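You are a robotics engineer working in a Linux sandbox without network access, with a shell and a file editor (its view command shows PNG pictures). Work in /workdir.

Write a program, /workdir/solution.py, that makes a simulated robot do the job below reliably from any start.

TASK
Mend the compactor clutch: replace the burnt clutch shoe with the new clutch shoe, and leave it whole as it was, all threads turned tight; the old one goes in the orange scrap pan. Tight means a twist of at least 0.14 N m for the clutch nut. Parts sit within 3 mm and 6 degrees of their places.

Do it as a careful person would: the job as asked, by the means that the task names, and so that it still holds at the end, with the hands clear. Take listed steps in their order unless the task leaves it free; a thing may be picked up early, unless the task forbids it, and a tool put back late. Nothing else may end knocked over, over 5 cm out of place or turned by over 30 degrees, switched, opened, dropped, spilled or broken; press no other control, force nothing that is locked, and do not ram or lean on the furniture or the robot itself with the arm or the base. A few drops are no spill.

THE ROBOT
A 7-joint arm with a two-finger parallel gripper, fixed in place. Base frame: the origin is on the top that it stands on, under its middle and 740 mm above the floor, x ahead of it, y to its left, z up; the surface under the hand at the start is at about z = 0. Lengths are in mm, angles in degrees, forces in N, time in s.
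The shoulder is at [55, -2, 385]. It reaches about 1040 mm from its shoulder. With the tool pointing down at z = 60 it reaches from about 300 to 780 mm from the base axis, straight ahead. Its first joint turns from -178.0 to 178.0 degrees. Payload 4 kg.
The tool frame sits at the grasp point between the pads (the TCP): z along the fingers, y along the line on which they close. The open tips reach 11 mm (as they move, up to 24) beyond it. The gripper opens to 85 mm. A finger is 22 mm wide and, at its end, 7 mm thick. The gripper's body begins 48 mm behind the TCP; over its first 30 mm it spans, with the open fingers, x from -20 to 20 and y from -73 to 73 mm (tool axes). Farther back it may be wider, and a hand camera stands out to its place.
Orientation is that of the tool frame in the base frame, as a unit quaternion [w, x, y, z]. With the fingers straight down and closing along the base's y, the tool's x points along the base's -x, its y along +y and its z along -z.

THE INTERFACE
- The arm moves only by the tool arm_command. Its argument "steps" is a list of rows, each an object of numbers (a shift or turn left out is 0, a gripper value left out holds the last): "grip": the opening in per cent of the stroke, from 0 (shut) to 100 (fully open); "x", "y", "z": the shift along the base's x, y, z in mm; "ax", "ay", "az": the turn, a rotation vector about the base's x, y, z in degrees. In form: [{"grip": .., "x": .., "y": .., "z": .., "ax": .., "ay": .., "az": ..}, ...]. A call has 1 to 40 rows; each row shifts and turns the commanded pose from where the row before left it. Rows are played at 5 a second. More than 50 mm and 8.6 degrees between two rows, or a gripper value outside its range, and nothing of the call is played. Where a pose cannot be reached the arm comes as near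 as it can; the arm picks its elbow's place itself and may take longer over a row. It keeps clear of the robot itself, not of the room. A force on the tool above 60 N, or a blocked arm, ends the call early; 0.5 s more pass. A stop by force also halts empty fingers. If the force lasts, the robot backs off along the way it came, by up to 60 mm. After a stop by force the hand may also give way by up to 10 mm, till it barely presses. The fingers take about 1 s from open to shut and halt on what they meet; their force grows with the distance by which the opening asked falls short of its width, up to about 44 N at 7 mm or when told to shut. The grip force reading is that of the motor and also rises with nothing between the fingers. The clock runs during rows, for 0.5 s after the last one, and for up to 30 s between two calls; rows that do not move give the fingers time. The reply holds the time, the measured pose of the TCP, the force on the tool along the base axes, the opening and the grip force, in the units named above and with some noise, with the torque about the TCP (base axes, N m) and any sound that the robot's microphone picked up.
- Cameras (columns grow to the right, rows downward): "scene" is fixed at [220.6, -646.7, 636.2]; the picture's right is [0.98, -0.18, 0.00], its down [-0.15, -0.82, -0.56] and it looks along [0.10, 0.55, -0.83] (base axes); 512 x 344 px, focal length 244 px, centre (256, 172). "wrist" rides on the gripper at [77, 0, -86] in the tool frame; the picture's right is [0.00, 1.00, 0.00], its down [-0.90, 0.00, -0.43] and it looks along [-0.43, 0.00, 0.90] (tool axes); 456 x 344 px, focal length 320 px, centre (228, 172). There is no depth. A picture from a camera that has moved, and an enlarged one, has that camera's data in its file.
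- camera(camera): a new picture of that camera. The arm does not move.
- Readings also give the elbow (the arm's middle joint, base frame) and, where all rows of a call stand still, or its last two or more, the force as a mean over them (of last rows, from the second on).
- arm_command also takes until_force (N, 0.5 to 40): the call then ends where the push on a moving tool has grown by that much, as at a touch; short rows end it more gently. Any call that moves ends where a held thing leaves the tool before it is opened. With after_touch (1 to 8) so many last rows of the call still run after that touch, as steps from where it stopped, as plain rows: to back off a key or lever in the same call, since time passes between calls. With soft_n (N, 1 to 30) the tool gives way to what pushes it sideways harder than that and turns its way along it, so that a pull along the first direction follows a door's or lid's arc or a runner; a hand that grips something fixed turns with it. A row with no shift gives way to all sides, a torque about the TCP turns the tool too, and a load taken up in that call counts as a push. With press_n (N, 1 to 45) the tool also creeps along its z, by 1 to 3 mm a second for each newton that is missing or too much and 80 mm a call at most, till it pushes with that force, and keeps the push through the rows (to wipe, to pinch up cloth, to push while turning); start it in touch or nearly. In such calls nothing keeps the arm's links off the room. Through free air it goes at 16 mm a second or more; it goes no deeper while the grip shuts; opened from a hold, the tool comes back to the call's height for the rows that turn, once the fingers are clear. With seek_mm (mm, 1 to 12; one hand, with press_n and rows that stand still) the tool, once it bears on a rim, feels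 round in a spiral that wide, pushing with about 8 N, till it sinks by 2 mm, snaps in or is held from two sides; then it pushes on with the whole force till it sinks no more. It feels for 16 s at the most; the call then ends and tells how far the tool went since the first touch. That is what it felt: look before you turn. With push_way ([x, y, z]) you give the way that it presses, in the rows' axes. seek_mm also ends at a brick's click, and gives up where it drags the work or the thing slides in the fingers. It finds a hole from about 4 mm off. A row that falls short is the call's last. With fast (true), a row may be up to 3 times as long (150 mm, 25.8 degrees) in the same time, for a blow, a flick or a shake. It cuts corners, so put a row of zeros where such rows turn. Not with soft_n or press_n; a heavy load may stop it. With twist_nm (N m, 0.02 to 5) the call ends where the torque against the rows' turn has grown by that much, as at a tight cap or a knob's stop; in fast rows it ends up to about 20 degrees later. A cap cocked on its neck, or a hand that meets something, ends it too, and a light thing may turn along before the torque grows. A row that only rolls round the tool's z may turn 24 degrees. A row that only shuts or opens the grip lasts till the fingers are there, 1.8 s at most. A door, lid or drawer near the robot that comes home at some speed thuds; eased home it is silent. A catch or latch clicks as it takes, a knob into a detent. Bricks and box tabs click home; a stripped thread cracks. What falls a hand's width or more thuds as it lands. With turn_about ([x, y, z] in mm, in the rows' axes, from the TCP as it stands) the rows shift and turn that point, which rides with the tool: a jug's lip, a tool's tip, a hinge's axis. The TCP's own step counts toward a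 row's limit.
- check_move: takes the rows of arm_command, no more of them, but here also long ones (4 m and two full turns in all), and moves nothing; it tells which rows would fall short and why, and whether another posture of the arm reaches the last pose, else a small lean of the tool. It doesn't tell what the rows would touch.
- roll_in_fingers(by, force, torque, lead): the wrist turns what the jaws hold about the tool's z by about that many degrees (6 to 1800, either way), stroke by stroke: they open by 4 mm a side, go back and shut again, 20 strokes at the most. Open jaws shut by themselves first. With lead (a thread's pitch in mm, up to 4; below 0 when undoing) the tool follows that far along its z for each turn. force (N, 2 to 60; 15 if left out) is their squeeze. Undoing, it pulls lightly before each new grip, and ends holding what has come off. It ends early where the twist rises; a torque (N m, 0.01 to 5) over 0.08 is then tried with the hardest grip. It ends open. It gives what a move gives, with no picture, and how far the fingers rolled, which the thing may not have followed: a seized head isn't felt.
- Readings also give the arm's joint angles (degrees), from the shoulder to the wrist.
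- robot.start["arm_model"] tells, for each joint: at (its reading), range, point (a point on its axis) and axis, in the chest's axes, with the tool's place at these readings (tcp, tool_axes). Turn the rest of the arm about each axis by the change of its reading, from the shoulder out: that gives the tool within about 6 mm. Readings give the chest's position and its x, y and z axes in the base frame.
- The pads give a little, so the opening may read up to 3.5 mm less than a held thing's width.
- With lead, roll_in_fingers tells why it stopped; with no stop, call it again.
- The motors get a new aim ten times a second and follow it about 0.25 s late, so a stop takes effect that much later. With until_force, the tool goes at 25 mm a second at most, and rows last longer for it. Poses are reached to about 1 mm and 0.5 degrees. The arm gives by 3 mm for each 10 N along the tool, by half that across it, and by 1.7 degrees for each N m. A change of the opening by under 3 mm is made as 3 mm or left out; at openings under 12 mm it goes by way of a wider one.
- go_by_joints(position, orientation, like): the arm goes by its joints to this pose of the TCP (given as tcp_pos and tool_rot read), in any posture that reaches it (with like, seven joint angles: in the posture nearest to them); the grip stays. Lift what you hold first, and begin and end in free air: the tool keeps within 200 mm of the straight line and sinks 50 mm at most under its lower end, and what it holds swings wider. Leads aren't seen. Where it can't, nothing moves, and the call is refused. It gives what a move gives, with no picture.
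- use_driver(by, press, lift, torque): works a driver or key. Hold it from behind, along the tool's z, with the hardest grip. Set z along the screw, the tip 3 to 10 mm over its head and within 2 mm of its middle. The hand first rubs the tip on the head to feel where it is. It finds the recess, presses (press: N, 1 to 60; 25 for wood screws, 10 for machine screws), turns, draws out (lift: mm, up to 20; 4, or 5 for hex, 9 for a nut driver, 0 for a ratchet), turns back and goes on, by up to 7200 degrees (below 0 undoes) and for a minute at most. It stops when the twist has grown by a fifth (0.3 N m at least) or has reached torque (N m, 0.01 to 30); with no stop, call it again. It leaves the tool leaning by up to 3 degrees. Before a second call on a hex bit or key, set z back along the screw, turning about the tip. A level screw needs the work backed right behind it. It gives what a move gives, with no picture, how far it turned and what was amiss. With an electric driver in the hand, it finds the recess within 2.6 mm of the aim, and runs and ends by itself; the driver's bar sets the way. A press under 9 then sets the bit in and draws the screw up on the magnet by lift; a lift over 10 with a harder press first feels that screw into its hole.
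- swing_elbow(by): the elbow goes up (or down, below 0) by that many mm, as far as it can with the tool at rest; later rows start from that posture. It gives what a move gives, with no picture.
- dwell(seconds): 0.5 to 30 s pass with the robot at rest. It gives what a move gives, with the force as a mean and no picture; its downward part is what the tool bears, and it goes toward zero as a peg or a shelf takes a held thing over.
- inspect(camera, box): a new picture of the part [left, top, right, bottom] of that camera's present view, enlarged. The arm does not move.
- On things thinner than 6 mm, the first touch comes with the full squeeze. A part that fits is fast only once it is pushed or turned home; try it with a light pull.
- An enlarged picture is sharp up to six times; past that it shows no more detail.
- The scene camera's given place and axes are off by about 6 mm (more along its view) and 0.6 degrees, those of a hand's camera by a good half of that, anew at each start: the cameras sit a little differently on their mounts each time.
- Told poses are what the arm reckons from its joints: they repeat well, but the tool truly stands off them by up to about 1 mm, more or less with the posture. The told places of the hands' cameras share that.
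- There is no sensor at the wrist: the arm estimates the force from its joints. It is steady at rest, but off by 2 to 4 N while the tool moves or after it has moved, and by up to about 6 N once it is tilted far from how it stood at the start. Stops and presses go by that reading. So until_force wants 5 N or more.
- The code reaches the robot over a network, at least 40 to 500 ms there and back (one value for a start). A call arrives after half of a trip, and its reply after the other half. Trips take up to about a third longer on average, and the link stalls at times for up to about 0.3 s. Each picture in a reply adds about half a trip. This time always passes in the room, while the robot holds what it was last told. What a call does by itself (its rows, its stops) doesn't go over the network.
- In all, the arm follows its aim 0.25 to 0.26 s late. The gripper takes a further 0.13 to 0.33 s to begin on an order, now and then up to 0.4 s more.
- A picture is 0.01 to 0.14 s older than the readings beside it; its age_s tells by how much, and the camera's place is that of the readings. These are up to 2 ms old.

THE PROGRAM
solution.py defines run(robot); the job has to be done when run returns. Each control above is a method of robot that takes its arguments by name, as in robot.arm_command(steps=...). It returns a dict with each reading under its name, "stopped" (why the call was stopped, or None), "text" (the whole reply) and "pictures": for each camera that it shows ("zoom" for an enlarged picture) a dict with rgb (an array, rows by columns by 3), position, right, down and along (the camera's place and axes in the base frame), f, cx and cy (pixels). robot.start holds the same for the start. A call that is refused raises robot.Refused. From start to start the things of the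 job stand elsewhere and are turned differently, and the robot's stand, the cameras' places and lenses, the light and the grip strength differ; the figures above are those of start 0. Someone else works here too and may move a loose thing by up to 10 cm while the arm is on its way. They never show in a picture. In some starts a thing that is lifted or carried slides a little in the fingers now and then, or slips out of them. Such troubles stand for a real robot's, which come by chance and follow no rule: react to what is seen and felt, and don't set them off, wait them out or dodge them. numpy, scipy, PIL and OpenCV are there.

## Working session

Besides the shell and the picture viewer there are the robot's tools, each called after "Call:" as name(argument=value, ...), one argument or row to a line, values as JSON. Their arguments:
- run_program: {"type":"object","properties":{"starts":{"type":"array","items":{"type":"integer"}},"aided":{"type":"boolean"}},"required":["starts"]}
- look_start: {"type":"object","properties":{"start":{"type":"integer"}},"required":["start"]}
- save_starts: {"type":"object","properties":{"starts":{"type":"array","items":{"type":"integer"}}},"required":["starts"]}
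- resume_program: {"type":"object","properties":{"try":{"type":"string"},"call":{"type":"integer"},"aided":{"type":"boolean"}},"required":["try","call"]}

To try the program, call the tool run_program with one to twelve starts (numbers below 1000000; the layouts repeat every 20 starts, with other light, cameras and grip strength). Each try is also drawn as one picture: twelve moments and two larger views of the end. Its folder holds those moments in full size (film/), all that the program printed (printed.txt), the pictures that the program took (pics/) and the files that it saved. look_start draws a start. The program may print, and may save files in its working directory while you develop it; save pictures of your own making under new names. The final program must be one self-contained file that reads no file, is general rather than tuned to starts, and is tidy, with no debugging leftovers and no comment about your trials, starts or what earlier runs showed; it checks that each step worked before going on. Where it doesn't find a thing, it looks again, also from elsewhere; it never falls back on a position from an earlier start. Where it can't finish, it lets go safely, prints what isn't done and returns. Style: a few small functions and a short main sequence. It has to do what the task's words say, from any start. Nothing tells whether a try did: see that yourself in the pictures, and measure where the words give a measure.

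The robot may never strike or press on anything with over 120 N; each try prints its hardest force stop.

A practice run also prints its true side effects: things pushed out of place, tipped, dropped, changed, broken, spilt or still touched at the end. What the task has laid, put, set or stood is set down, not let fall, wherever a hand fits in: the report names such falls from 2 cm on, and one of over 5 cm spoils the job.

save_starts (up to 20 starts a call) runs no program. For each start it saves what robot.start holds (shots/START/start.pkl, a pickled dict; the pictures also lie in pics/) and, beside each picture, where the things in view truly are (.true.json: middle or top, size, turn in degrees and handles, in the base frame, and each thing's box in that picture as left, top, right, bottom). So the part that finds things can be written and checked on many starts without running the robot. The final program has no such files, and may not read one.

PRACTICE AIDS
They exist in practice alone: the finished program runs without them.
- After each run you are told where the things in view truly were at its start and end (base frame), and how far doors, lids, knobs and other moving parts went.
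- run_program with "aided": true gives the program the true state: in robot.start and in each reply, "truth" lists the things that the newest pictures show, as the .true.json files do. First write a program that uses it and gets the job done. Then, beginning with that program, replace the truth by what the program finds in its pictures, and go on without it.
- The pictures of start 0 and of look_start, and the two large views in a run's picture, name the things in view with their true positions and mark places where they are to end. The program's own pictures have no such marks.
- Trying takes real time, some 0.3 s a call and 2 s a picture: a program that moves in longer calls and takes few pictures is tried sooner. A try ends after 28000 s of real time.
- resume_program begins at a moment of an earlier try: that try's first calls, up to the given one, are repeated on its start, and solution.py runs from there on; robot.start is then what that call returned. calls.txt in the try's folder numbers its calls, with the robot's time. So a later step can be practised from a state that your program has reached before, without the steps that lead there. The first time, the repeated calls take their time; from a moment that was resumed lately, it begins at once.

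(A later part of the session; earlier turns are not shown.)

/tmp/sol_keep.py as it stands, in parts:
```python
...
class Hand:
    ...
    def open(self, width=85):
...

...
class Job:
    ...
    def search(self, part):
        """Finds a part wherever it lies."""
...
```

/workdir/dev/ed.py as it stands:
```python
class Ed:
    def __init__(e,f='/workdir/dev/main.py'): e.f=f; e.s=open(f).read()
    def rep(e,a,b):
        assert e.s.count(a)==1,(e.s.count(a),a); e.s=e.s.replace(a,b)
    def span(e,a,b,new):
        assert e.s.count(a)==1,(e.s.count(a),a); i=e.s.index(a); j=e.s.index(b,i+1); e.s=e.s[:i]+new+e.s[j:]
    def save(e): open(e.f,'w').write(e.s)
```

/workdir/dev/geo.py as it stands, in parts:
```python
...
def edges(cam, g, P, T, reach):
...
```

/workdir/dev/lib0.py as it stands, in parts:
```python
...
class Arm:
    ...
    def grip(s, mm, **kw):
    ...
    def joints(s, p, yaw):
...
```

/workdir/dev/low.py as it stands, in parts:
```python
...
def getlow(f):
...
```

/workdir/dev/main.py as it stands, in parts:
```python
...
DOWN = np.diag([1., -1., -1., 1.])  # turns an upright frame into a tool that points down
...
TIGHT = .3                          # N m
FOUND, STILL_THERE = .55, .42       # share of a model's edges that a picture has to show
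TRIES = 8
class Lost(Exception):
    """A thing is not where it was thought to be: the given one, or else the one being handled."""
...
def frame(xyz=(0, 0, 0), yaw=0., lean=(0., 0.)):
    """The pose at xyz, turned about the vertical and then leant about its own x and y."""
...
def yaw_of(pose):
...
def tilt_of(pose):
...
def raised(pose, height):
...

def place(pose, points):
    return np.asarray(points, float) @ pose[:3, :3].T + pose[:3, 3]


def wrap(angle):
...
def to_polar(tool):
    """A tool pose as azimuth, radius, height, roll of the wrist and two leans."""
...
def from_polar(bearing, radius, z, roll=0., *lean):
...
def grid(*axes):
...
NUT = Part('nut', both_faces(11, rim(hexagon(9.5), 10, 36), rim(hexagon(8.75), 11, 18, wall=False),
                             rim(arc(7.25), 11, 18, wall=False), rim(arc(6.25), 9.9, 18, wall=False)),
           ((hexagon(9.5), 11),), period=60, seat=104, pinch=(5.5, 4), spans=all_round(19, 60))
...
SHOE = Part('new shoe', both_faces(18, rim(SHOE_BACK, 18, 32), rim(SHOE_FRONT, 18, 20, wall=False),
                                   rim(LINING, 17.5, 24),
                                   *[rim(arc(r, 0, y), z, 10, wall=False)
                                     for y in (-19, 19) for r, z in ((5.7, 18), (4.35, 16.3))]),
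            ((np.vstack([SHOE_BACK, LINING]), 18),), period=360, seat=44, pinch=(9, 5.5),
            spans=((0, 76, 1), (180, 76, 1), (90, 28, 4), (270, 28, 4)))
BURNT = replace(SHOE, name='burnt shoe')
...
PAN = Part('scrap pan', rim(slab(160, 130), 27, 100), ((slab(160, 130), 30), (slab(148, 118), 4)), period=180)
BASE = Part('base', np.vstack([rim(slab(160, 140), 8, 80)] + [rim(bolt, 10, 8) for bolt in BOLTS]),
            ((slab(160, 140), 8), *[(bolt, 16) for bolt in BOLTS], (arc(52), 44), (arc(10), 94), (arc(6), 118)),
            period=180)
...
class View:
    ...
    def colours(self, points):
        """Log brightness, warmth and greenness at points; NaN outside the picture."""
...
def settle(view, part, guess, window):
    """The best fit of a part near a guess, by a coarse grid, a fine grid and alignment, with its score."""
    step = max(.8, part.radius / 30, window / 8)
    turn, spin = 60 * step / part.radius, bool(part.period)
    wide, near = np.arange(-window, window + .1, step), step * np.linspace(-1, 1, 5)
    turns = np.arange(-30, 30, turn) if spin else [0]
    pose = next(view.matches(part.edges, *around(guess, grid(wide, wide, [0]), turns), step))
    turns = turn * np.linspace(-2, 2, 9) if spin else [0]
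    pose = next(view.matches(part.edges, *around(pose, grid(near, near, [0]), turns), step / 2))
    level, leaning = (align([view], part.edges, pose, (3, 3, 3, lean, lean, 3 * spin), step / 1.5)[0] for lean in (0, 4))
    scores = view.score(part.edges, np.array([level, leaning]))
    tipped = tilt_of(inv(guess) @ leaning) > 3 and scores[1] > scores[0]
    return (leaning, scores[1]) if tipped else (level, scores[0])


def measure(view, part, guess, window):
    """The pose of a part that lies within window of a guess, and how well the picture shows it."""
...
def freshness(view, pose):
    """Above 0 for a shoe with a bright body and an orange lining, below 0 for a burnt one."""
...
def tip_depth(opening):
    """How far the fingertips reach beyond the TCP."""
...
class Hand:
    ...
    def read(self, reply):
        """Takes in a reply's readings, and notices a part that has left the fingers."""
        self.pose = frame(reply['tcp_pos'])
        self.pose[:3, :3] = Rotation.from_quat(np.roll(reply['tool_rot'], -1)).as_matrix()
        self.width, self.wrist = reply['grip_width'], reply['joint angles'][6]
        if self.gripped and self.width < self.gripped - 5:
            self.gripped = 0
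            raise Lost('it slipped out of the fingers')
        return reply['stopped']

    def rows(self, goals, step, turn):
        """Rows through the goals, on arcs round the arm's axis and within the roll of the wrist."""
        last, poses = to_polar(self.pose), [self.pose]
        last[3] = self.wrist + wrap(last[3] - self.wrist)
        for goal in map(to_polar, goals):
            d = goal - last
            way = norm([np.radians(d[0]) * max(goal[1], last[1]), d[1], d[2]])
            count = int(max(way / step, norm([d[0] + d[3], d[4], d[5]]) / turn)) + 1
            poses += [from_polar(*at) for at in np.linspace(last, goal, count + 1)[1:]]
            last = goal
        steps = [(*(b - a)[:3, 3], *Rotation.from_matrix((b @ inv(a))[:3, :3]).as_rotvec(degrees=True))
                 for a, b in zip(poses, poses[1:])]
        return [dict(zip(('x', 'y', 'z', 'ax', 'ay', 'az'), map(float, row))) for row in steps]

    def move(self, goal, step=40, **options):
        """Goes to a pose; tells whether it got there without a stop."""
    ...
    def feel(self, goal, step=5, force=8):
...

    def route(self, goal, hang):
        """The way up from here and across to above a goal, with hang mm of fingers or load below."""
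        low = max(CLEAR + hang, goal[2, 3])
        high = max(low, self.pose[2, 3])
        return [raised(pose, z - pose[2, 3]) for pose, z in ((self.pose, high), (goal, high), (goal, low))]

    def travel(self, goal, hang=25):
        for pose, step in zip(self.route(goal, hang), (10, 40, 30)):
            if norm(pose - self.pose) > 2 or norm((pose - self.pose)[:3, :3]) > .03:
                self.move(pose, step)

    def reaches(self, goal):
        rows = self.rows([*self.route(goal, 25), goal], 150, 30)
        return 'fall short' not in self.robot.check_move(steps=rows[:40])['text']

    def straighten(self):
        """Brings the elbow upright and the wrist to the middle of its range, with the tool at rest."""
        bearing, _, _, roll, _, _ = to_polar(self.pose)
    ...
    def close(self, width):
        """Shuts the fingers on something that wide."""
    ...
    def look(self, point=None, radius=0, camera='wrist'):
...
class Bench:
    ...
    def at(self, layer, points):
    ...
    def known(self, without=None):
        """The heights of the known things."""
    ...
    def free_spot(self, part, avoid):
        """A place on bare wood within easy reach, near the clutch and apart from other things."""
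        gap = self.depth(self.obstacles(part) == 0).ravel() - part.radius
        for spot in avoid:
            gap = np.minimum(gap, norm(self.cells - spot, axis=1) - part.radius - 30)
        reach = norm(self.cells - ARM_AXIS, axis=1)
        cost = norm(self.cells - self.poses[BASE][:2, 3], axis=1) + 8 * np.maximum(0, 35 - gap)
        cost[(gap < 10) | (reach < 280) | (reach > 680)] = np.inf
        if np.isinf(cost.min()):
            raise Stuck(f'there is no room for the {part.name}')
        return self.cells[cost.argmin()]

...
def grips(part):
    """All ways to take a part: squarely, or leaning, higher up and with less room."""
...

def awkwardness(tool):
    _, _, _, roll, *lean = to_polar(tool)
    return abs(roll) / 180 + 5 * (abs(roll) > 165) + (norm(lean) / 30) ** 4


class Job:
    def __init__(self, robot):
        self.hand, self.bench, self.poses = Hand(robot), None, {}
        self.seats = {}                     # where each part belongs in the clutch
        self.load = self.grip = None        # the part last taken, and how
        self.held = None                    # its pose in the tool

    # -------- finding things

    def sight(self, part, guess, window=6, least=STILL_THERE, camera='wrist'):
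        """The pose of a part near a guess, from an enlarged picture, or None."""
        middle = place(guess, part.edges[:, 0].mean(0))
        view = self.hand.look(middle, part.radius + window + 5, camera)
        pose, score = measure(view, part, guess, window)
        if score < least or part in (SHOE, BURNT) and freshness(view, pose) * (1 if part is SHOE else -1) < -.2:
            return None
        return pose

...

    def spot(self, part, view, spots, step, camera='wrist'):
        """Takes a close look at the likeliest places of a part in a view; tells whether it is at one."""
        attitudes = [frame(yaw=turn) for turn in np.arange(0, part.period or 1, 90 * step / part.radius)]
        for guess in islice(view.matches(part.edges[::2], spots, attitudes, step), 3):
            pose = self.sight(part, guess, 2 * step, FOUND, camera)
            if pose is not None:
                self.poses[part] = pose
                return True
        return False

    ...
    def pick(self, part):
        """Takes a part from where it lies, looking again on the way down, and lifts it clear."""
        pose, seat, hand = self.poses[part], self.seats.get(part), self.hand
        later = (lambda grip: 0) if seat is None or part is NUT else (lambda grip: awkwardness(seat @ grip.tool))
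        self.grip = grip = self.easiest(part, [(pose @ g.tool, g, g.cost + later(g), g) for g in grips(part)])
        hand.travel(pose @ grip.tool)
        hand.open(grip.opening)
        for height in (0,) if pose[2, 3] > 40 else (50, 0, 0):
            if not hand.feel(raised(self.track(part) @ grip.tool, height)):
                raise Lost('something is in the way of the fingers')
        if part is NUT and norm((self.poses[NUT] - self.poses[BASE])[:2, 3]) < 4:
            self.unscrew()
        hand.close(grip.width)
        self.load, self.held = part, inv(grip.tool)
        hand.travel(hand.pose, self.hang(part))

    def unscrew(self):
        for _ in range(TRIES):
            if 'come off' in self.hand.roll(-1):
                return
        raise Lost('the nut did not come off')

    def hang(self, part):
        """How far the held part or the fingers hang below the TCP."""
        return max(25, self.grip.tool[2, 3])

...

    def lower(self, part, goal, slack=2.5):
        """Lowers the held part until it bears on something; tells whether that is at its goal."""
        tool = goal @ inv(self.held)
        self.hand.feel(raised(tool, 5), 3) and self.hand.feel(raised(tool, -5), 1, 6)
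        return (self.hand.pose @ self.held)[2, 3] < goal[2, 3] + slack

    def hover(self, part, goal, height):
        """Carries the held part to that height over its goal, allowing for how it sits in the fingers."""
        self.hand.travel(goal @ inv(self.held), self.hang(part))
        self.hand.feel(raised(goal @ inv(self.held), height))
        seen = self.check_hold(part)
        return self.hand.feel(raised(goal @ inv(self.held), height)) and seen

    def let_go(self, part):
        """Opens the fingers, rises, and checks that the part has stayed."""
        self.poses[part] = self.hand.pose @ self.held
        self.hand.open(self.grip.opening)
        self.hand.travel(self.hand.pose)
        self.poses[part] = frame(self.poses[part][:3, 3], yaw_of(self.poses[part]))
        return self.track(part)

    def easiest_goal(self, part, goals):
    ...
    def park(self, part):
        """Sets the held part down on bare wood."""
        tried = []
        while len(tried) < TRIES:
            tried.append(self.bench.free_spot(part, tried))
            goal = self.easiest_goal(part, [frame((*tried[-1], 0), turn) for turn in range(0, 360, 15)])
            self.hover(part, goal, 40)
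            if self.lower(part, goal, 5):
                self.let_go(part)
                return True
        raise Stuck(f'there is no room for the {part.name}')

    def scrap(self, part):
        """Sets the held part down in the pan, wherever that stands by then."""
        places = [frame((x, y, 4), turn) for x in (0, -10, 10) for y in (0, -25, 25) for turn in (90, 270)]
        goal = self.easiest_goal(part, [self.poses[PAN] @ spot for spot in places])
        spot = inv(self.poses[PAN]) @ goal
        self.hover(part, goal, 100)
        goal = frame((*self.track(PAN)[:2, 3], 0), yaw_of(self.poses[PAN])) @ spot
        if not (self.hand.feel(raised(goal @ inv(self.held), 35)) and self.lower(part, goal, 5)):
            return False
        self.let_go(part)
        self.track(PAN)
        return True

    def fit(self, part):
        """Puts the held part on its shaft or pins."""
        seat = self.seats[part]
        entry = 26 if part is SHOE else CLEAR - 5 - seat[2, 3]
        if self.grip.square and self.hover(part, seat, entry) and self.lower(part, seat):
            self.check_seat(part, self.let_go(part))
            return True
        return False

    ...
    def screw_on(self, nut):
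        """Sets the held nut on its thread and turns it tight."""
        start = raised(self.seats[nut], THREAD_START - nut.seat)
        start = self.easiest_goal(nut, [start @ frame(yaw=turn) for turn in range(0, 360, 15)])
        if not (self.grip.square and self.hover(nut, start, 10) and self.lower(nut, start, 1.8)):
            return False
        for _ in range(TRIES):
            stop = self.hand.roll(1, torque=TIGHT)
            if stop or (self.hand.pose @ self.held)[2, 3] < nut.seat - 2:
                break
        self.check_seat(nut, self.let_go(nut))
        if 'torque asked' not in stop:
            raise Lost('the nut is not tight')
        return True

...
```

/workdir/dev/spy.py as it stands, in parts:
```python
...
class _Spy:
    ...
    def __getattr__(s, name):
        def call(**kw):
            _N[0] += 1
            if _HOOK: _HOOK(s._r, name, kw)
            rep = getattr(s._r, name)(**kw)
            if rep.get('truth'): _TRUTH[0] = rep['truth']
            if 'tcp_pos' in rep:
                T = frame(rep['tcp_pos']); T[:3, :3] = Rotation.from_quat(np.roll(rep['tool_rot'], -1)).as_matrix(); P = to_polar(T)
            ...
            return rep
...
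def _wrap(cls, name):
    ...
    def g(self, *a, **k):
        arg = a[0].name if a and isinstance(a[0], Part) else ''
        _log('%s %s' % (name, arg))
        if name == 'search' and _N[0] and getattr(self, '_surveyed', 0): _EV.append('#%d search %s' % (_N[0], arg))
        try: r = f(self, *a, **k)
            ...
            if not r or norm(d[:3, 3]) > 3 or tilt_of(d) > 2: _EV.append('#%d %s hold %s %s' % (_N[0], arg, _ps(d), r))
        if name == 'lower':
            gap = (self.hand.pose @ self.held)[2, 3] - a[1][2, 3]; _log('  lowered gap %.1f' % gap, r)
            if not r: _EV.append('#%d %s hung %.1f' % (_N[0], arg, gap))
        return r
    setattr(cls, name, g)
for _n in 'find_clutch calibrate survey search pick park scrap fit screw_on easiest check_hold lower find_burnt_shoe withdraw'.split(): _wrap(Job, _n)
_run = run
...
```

Call:
resume_program(
  try="012_start0",
  call=163,
  aided=true,
)

```text
start 0: the program ran to its end; ended at 634 s after 61 calls; force stops 0; side effects: clutch shoe is still touched; picture: runs/013_start0/film.png
truly, at the start (base frame, mm): clutch shoe middle [386.0, -422.0, 9.0], turned -71.0 degrees; clutch drum middle [219.0, -488.0, 71.0], turned 135.0 degrees; thick clutch washer middle [219.0, -488.0, 100.0], turned 135.0 degrees; clutch nut middle [219.0, -488.0, 109.0], turned 135.0 degrees; orange scrap pan top [294.0, -303.0, 4.0], turned 135.0 degrees; orange scrap pan middle [294.0, -303.0, 15.0], turned 135.0 degrees; clutch leaflet middle [62.0, -672.0, 133.0], turned 122.0 degrees
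truly, at the end (base frame, mm): clutch shoe middle [250.0, -458.0, 53.0], turned 45.0 degrees; clutch shoe middle [178.0, -477.0, 53.0], turned 165.0 degrees; clutch shoe middle [230.0, -529.0, 77.0], turned -75.0 degrees; shoe keeper plate middle [103.0, -301.0, 7.0], turned 132.0 degrees; clutch drum middle [410.0, -539.0, 25.0], turned 147.0 degrees; thick clutch washer middle [123.0, -397.0, 4.0], turned 116.0 degrees; clutch nut middle [308.0, -578.0, 5.0], turned -30.0 degrees; clutch leaflet middle [62.0, -672.0, 133.0], turned 122.0 degrees; orange scrap pan middle [294.0, -303.0, 15.0], turned 135.0 degrees
(0, 0) push [0.1 0.9 0.8]  ([230.0, -530.0, 54.0], 0, -75.0)
(0.8, 0) push [0.5 0.8 0.6]  ([231.0, -530.0, 53.0], 0, -75.0)
(0, 0.8) push [0.  1.1 0.5]  ([230.0, -530.0, 53.0], 0, -75.0)
(-1, 0) push [0.  0.8 0.5]  ([230.0, -530.0, 53.0], 0, -75.0)
(0, -1) push [ 0.1 -0.9 15.7] -> [0.  0.9 1.5] F[0.3, 2.2, 0.1] stopped in row 19: the force on the tool changed by as much as was asked; the commanded pose now lies on the row's line, as far al [] ([230.0, -530.0, 54.0], 3, -75.0)
(1.5, 0) seek [0.8 1.2 1.3]  ([231.0, -529.0, 54.0], 3, -75.0)
(0, 1.5) seek [0.  1.2 1.5]  ([230.0, -529.0, 54.0], 3, -75.0)
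(0, -1.5) seek [ 0.  -1.7 18.8] -> [ 0.   0.9 10.4] F[0.0, 0.2, 1.7] stopped in row 3: it sank and bears again, or is held from two sides; the commanded pose is now the measured one ['the tool went since the first touch: [-0.1, 2.8, -8.1]'] ([230.0, -530.0, 59.0], 9, -75.0)
(-2.5, 0) seek [ 0.   0.9 10.5] -> [-0.2  2.2  3.3] F[1.1, -0.5, -2.0] stopped in row 3: it sank and bears again, or is held from two sides; the commanded pose is now the measured one ['the tool went since the first touch: [-0.4, 1.4, -7.2]'] ([230.0, -529.0, 53.0], 0, -75.0)
(0, 2.5) seek [-0.2  2.1  3.4] -> [-0.3  2.2  2.3] F[-0.8, -1.0, 0.0] stopped in row 3: it sank and bears again, or is held from two sides; the commanded pose is now the measured one ['the tool went since the first touch: [-0.2, 0.7, -1.0]'] ([230.0, -529.0, 53.0], 0, -75.0)
```

```bash
cd /workdir; cat > dev/tilts.py <<'EOF'
import re,sys
for f in sys.argv[1:]:
    for l in open(f):
        m=re.search(r'see (.*?) \[.*\] y\S+ t(\S+) .*score (\S+).*TRUE.* t(\S+)$',l)
        if m and float(m.group(3))>.42 and abs(float(m.group(2))-float(m.group(4)))>2: print(f[5:-8],l.strip()[:170])
EOF
python dev/tilts.py runs/01[12]_*/log.txt; grep -h ' see ' runs/012_*/log.txt | grep -v 'score 0.[789]' | grep -v 'score 1' | cut -c1-150;  grep -h ' see ' runs/012_*/log.txt | grep 'fresh -\?0.[0-3]' | cut -c1-150
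```

```text
012_start10 #34 see new shoe [457.1 281.3  -6.7] y67 t7.7 d=[ 2.9  1.7 -6.7] score 0.94 fresh 1.13 TRUE [456.0, 283.0, 9.0] foot 0.0 y67.0 t0
012_start10 #136 see new shoe [455.9 283.1  -4.8] y66 t7.7 d=[-1.2  1.8  1.9] score 0.78 fresh 0.91 TRUE [456.0, 283.0, 9.0] foot 0.0 y67.0 t0
012_start18 #34 see new shoe [ 191.3 -234.7   -2.8] y-79 t3.9 d=[-2.6 -2.4 -2.8] score 1.00 fresh 1.35 TRUE [194.0, -239.0, 9.0] foot 0.0 y-79.0 t0
012_start18 #141 see scrap pan [  10.2 -229.     2. ] y135 t3.7 d=[5.7 3.5 1. ] score 0.73  TRUE [7.0, -233.0, 15.0] foot 0.0 y135.0 t0
012_start18 #148 see scrap pan [   6.2 -232.1    0.2] y135 t3.7 d=[-4.  -3.  -1.8] score 0.95  TRUE [7.0, -233.0, 15.0] foot 0.0 y135.0 t0
012_start9 #31 see scrap pan [ 184.3 -194.9    1. ] y134 t3.1 d=[2.3 0.6 1. ] score 0.88  TRUE [184.0, -198.0, 15.0] foot 0.0 y135.0 t0
  #31 see scrap pan [  24.3 -583.4   -5.7] y63 t0.0 d=[-1.2 -4.9 -5.7] score 0.32  TRUE [294.0, -303.0, 15.0] foot 0.0 y135.0 t0
  #32 see scrap pan [ 220.8 -468.9   90.3] y45 t0.0 d=[ 3.3 -2.4 -5.7] score 0.45  TRUE [294.0, -303.0, 15.0] foot 0.0 y135.0 t0
  #33 see scrap pan [ 290.  -305.6    1.6] y135 t0.0 d=[0.5 0.9 1.6] score 0.59  TRUE [294.0, -303.0, 15.0] foot 0.0 y135.0 t0
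  #77 see washer [ 220.4 -487.9   96.3] y-72 t0.0 d=[0.9 0.6 0.3] score 0.69  TRUE [219.0, -488.0, 100.0] foot 96.0 y135.0 t0
  #118 see keeper plate [ 106.5 -300.8   41.1] y-75 t0.3 d=[ 0.5 -0.1  0.2] score 0.64  TRUE [105.0, -301.0, 48.0] foot 40.0 y132.0 t0
  #141 see scrap pan [ 294.8 -303.1    2.7] y135 t0.0 d=[4.8 2.5 1.2] score 0.58  TRUE [294.0, -303.0, 15.0] foot 0.0 y135.0 t0
  #266 see washer [ 219.5 -487.5   95.2] y-72 t0.0 d=[-0.2  0.3 -1.6] score 0.69  TRUE [219.0, -488.0, 100.0] foot 96.0 y134.0 t0
  #125 see scrap pan [728.9 209.1  -1. ] y0 t0.0 d=[-4.7 -1.   1.9] score 0.55  TRUE [730.0, 210.0, 15.0] foot 0.0 y0.0 t0
  #77 see washer [ 182.9 -380.6   94.8] y-72 t0.0 d=[ 0.1  0.4 -1.2] score 0.64  TRUE [184.0, -382.0, 100.0] foot 96.0 y135.0 t0
  #228 see washer [ 182.5 -382.2   95.9] y-72 t0.0 d=[-0.3 -1.   1.3] score 0.68  TRUE [184.0, -383.0, 100.0] foot 96.0 y135.0 t0
  #124 see scrap pan [440.2 592.   -0.9] y45 t0.0 d=[-6.3 -5.6  3.8] score 0.68  TRUE [438.0, 594.0, 15.0] foot 0.0 y45.0 t0
  #131 see scrap pan [439.8 592.3  -1.6] y45 t0.0 d=[-0.4  0.3 -0.7] score 0.67  TRUE [438.0, 594.0, 15.0] foot 0.0 y45.0 t0
  #60 see washer [ 289.5 -488.9   96.8] y-65 t0.0 d=[ 0.5 -0.4  0.8] score 0.67  TRUE [290.0, -488.0, 100.0] foot 96.0 y135.0 t0
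  #124 see scrap pan [ 111.2 -340.6   -1.1] y135 t0.0 d=[ 0.3 -0.7 -1.2] score 0.65  TRUE [113.0, -339.0, 15.0] foot 0.0 y135.0 t0
  #2 see drum [ 370.8 -370.6   45.4] y0 t0.0 d=[-3.2  3.4  0.4] score 0.58  TRUE [361.0, -346.0, 71.0] foot 45.0 y135.0 t0
  #34 see new shoe [ 694.4 -651.7    0.4] y-146 t0.0 d=[-4.1 10.   0.4] score 0.20 fresh 0.38 TRUE [426.0, -126.0, 9.0] foot 0.0 y-156.0 t0
  #35 see new shoe [ 434.4 -329.3   11.3] y-135 t0.0 d=[-0.   1.4  3.3] score 0.34 fresh 0.27 TRUE [426.0, -126.0, 9.0] foot 0.0 y-156.0 t0
  #36 see new shoe [  18.4 -580.4   -5.5] y-40 t0.0 d=[-3.2 -4.3 -5.5] score 0.29 fresh -1.02 TRUE [426.0, -126.0, 9.0] foot 0.0 y-156.0 t0
  #66 see washer [ 360.2 -345.6   96.5] y-49 t0.0 d=[ 0.1 -0.1  0.5] score 0.66  TRUE [361.0, -346.0, 100.0] foot 96.0 y135.0 t0
  #130 see scrap pan [ 179.1 -199.    -0.5] y135 t0.5 d=[-5.2 -4.1 -1.5] score 0.56  TRUE [184.0, -198.0, 15.0] foot 0.0 y135.0 t0
  #205 see washer [ 458.3 -436.2   -2.1] y-45 t0.0 d=[ 5.9  4.4 -2.6] score 0.06  TRUE [506.0, -518.0, 4.0] foot 0.0 y142.0 t0
  #209 see washer [ 370.  -434.9   10.4] y0 t3.5 d=[-4.   0.7 -5.6] score 0.27  TRUE [506.0, -518.0, 4.0] foot 0.0 y142.0 t0
  #210 see washer [ 449.6 -355.1   10.4] y0 t3.9 d=[-2.5  4.4 -5.6] score 0.29  TRUE [506.0, -518.0, 4.0] foot 0.0 y142.0 t0
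  #211 see washer [ 330.6 -514.9   -3. ] y0 t0.0 d=[-1.4  0.6 -3. ] score 0.24  TRUE [506.0, -518.0, 4.0] foot 0.0 y142.0 t0
  #236 see washer [ 360.3 -345.4   95.6] y-49 t0.0 d=[ 0.5  0.  -0.7] score 0.59  TRUE [361.0, -346.0, 100.0] foot 96.0 y93.0 t0
  #139 see new shoe [554.3 490.9  -0.1] y-45 t0.0 d=[-0.2 -0.2  0.3] score 0.77 fresh 0.07 TRUE [558.0, 488.0, 9.0] foot 0.0 y-45.0 t0
  #34 see new shoe [ 694.4 -651.7    0.4] y-146 t0.0 d=[-4.1 10.   0.4] score 0.20 fresh 0.38 TRUE [426.0, -126.0, 9.0] foot 0.0 y-156.0 t0
  #35 see new shoe [ 434.4 -329.3   11.3] y-135 t0.0 d=[-0.   1.4  3.3] score 0.34 fresh 0.27 TRUE [426.0, -126.0, 9.0] foot 0.0 y-156.0 t0
  #143 see new shoe [ 429.  -122.9    0.1] y-156 t0.0 d=[0.3 0.2 0.2] score 0.92 fresh 0.30 TRUE [426.0, -126.0, 9.0] foot 0.0 y-156.0 t0
  #145 see new shoe [ 429.1 -123.4    0.2] y-156 t0.0 d=[ 0.1 -0.5  0.1] score 0.89 fresh 0.12 TRUE [426.0, -126.0, 9.0] foot 0.0 y-156.0 t0
```

```bash
cd /workdir; python dev/low.py runs/012_start0/low0{31,32,33}.pkl runs/012_start0/low141.pkl runs/012_start10/low125.pkl runs/012_start9/low130.pkl runs/012_start9/low236.pkl runs/012_start0/low118.pkl
```

```text
runs/012_start0/low031.pkl scrap pan was 0.32 now 0.32 at guess 0.12 [  24.3 -583.4   -5.7] 63 0.0
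runs/012_start0/low032.pkl scrap pan was 0.45 now 0.45 at guess 0.26 [ 220.8 -468.9   90.3] 45 0.0
runs/012_start0/low033.pkl scrap pan was 0.59 now 0.59 at guess 0.42 [ 290.  -305.6    1.6] 135 0.0
runs/012_start0/low141.pkl scrap pan was 0.58 now 0.58 at guess 0.43 [ 294.8 -303.1    2.7] 135 0.0
runs/012_start10/low125.pkl scrap pan was 0.55 now 0.55 at guess 0.30 [728.9 209.1  -1. ] 0 0.0
runs/012_start9/low130.pkl scrap pan was 0.56 now 0.56 at guess 0.43 [ 179.1 -199.    -0.5] 135 0.5
runs/012_start9/low236.pkl washer was 0.59 now 0.59 at guess 0.50 [ 360.3 -345.4   95.6] -49 0.0
runs/012_start0/low118.pkl keeper plate was 0.64 now 0.64 at guess 0.60 [ 106.5 -300.8   41.1] -75 0.3
```

View /workdir/dev/a.png

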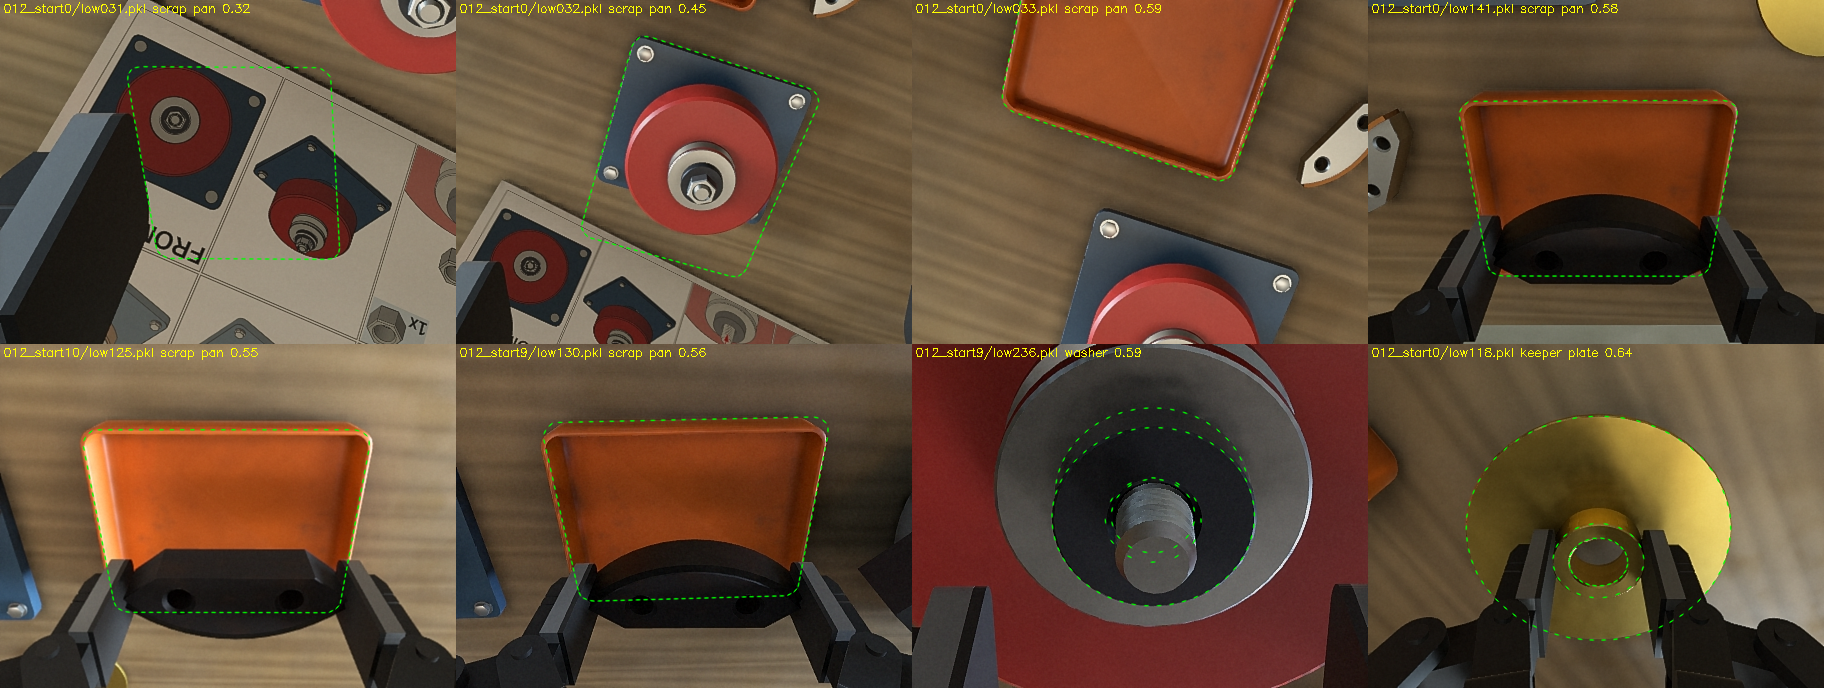

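```bash
cd /workdir; cat > dev/e1.py <<'EOF'
from ed import Ed
e=Ed()
# posture
e.rep("""        self.width, self.wrist = reply['grip_width'], reply['joint angles'][6]
""","""        self.width, self.joints = reply['grip_width'], reply['joint angles']
""")
e.rep("last[3] = self.wrist + wrap(last[3] - self.wrist)","last[3] = self.joints[6] + wrap(last[3] - self.joints[6])")
e.rep("""            d = goal - last
""","""            if abs(wrap(goal[3] - last[3])) < 15:
                goal[3] = last[3] + wrap(goal[3] - last[3])
            d = goal - last
""")
e.span("    def travel(self, goal, hang=25):","    def reaches",'''    def travel(self, goal, hang=25):
        for leg, step in enumerate((10, 40, 30)):
            pose = self.route(goal, hang)[leg]
            if norm(pose - self.pose) > 2 or norm((pose - self.pose)[:3, :3]) > .03:
                self.move(pose, step)
            if leg == 0 and abs(self.joints[4]) > 90:
                bearing, _, _, roll, _, _ = to_polar(self.pose)
                self.move(from_polar(bearing, 280, 200, roll))
                self.straighten()

''')
e.rep("""    def route(self, goal, hang):""","""    def seek(self):
        \"\"\"Feels round under a light push for the hole or pin that the held part bears on.\"\"\"
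        self.read(self.robot.arm_command(steps=[{}] * 3, press_n=12, seek_mm=3))

    def route(self, goal, hang):""")
e.span("def awkwardness(tool):","class Job",'''def awkwardness(tool):
    """How near a pose brings the arm to the ends of its joints or to a straight wrist."""
    _, radius, _, roll, *lean = to_polar(tool)
    cramped = max(330 - radius, 0) / 40
    return cramped + (1 + 3 * cramped) * abs(roll) / 180 + 5 * (abs(roll) > 165) + (norm(lean) / 30) ** 4


''')
e.rep("""+ 8 * np.maximum(0, 35 - gap)
""","""+ 8 * np.maximum(0, 35 - gap)
        cost += 2 * np.maximum(0, 340 - reach)
""")
# vision
e.rep("tipped = tilt_of(inv(guess) @ leaning) > 3 and scores[1] > scores[0]","tipped = tilt_of(inv(guess) @ leaning) > 3 and scores[1] > scores[0] + .02")
e.rep("""def place(pose, points):""","""def levelled(pose):
    return frame(pose[:3, 3], yaw_of(pose))


def place(pose, points):""")
e.span("    def sight(self, part, guess","    def spot(",'''    def looks_like(self, part, view, pose):
        """Whether the colours at a pose are those of the part, where its edges leave a doubt."""
        if part is PAN:
            floor = place(pose, grid(np.arange(-60, 61, 15), np.arange(-45, 46, 15), [4]))
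            return (view.colours(floor)[:, 1] > self.bench.wood[0] + .5).mean() > .25
        return part not in (SHOE, BURNT) or freshness(view, pose) * (1 if part is SHOE else -1) > -.2

    def sight(self, part, guess, window=6, least=STILL_THERE, camera='wrist'):
        """The pose of a part near a guess, from an enlarged picture, or None."""
        middle = place(guess, part.edges[:, 0].mean(0))
        view = self.hand.look(middle, part.radius + window + 5, camera)
        pose, score = measure(view, part, guess, window)
        if score < least or not self.looks_like(part, view, pose):
            return None
        ground = self.bench.at(self.bench.known(part), pose[None, :2, 3])[0] if self.bench else 0
        if ground < 10 and pose[2, 3] < ground + 3:
            ray = pose[:3, 3] - view.pose[:3, 3]
            pose = frame(ray * (ground - pose[2, 3]) / ray[2]) @ pose
        return pose

    def track(self, part, least=STILL_THERE):
        """Looks at a part again where it was last seen."""
        guess = self.poses[part]
        pose = self.sight(part, levelled(guess) if tilt_of(guess) < 8 else guess, least=least)
        if pose is None:
            raise Lost(f'the {part.name} has moved', part)
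        self.poses[part] = pose
        return pose

''')
e.rep("""        self.poses[part] = self.hand.pose @ self.held
        self.hand.open(self.grip.opening)
        self.hand.travel(self.hand.pose)
        self.poses[part] = frame(self.poses[part][:3, 3], yaw_of(self.poses[part]))
""","""        self.poses[part] = levelled(self.hand.pose @ self.held)
        self.hand.open(self.grip.opening)
        self.hand.travel(self.hand.pose)
""")
# nut
e.rep("""        if part is NUT and norm((self.poses[NUT] - self.poses[BASE])[:2, 3]) < 4:
            self.unscrew()
        hand.close(grip.width)
        self.load, self.held = part, inv(grip.tool)
""","""        self.load, self.held = part, inv(grip.tool)
        if part is NUT and norm((self.poses[NUT] - self.poses[BASE])[:2, 3]) < 4 and 'come off' not in self.turn_nut(-1):
            raise Lost('it did not come off')
        hand.close(grip.width)
""")
e.span("    def unscrew(self):","    def hang(",'''    def turn_nut(self, way, **options):
        """Turns the nut, setting the fingers on it anew between runs of strokes; tells why it stopped."""
        for _ in range(TRIES):
            stop = self.hand.roll(way, **options)
            if stop:
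                return stop
            self.poses[NUT] = self.hand.pose @ self.held
            self.held = frame((0, 0, tip_depth(self.grip.width) - NUT.pinch[1] + NUT.pinch[0])) @ DOWN
            self.hand.feel(levelled(self.track(NUT)) @ inv(self.held))
        return ''

''')
e.rep("""        if not (self.grip.square and self.hover(nut, start, 10) and self.lower(nut, start, 1.8)):
            return False
        for _ in range(TRIES):
            stop = self.hand.roll(1, torque=TIGHT)
            if stop or (self.hand.pose @ self.held)[2, 3] < nut.seat - 2:
                break
""","""        if not (self.grip.square and self.hover(nut, start, 10) and self.insert(nut, start)):
            return False
        stop = self.turn_nut(1, torque=TIGHT)
""")
e.span("    def lower(self, part, goal","    def hover(",'''    def gap(self, goal):
        """How far the held part is above its goal."""
        return (self.hand.pose @ self.held)[2, 3] - goal[2, 3]

    def lower(self, part, goal, slack=5):
        """Lowers the held part until it bears on something; tells whether that is at its goal."""
        tool = goal @ inv(self.held)
        if self.hand.feel(raised(tool, 5), 3):
            self.hand.feel(raised(tool, -5), 1, 6)
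        return self.gap(goal) < slack

    def insert(self, part, goal):
        """Lowers the held part on to its shaft or pins, with a firmer push and a search where it hangs."""
        self.lower(part, goal)
        for seeking in (False, True):
            if self.gap(goal) > 1.8:
                if seeking:
                    self.hand.seek()
                self.hand.feel(raised(self.hand.pose, -self.gap(goal) - 5), 1, 12)
        return self.gap(goal) < 2.5

''')
e.rep("self.hover(part, seat, entry) and self.lower(part, seat)","self.hover(part, seat, entry) and self.insert(part, seat)")
e.rep("if self.lower(part, goal, 5):","if self.lower(part, goal):")
e.span("        places = [frame((x, y, 4), turn)","    def fit(",'''        places = [frame((x, y, 4), turn) for x, y, turn in grid((0, -25, 25), (0, -20, 20), range(0, 360, 30))]
        goal = self.easiest_goal(part, [self.poses[PAN] @ spot for spot in places])
        self.hover(part, goal, 100)
        self.track(PAN, .3)
        if not self.lower(part, goal):
            raise Lost('something is in the way', PAN)
        pose = self.let_go(part)
        if (abs((inv(self.track(PAN)) @ pose)[:3, 3]) > (60, 45, 10)).any():
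            raise Lost('it is not in the pan')
        return True

''')
e.save()
e=Ed('/workdir/dev/spy.py')
e.rep("if name == 'lower':","if name in ('lower', 'insert'):")
e.rep("if not r: _EV.append('#%d %s hung %.1f' % (_N[0], arg, gap))","if not r or gap > 1.8: _EV.append('#%d %s %s %.1f' % (_N[0], arg, name, gap))")
e.rep("check_hold lower ","check_hold lower insert ")
e.rep("if name == 'search' and","if name == 'calibrate': self.hand._cal = 1\n        if name == 'search' and")
e.rep("            if rep.get('truth')","            if name == 'go_by_joints' and _N[0] > 20: _EV.append('#%d straighten' % _N[0])\n            if rep.get('truth')")
e.save()
EOF
cd dev && python e1.py && cd .. && cat dev/main.py dev/spy.py > solution.py && python -c "import solution"
```

```text
(no output)
```

```bash
cd /workdir; cat > dev/e1.py <<'EOF'
from ed import Ed
e=Ed()
e.span("        for _ in range(TRIES):\n            stop = self.hand.roll(way","    def hang(",'''        tool = next(grips(NUT)).tool
        for _ in range(TRIES):
            stop = self.hand.roll(way, **options)
            if stop:
                return stop
            self.poses[NUT], self.held = self.hand.pose @ inv(tool), inv(tool)
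            self.hand.feel(levelled(self.track(NUT)) @ tool)
        return ''

''')
e.rep("pinch=(5.5, 4)","pinch=(5.5, 3.5)")
e.rep("(0, -20, 20), range(0, 360, 30)","(0, -12, 12), range(0, 360, 30)")
e.save()
EOF
cd dev && python e1.py && cd .. && cat dev/main.py dev/spy.py > solution.py && python -c "import solution"
```

```text
(no output)
```

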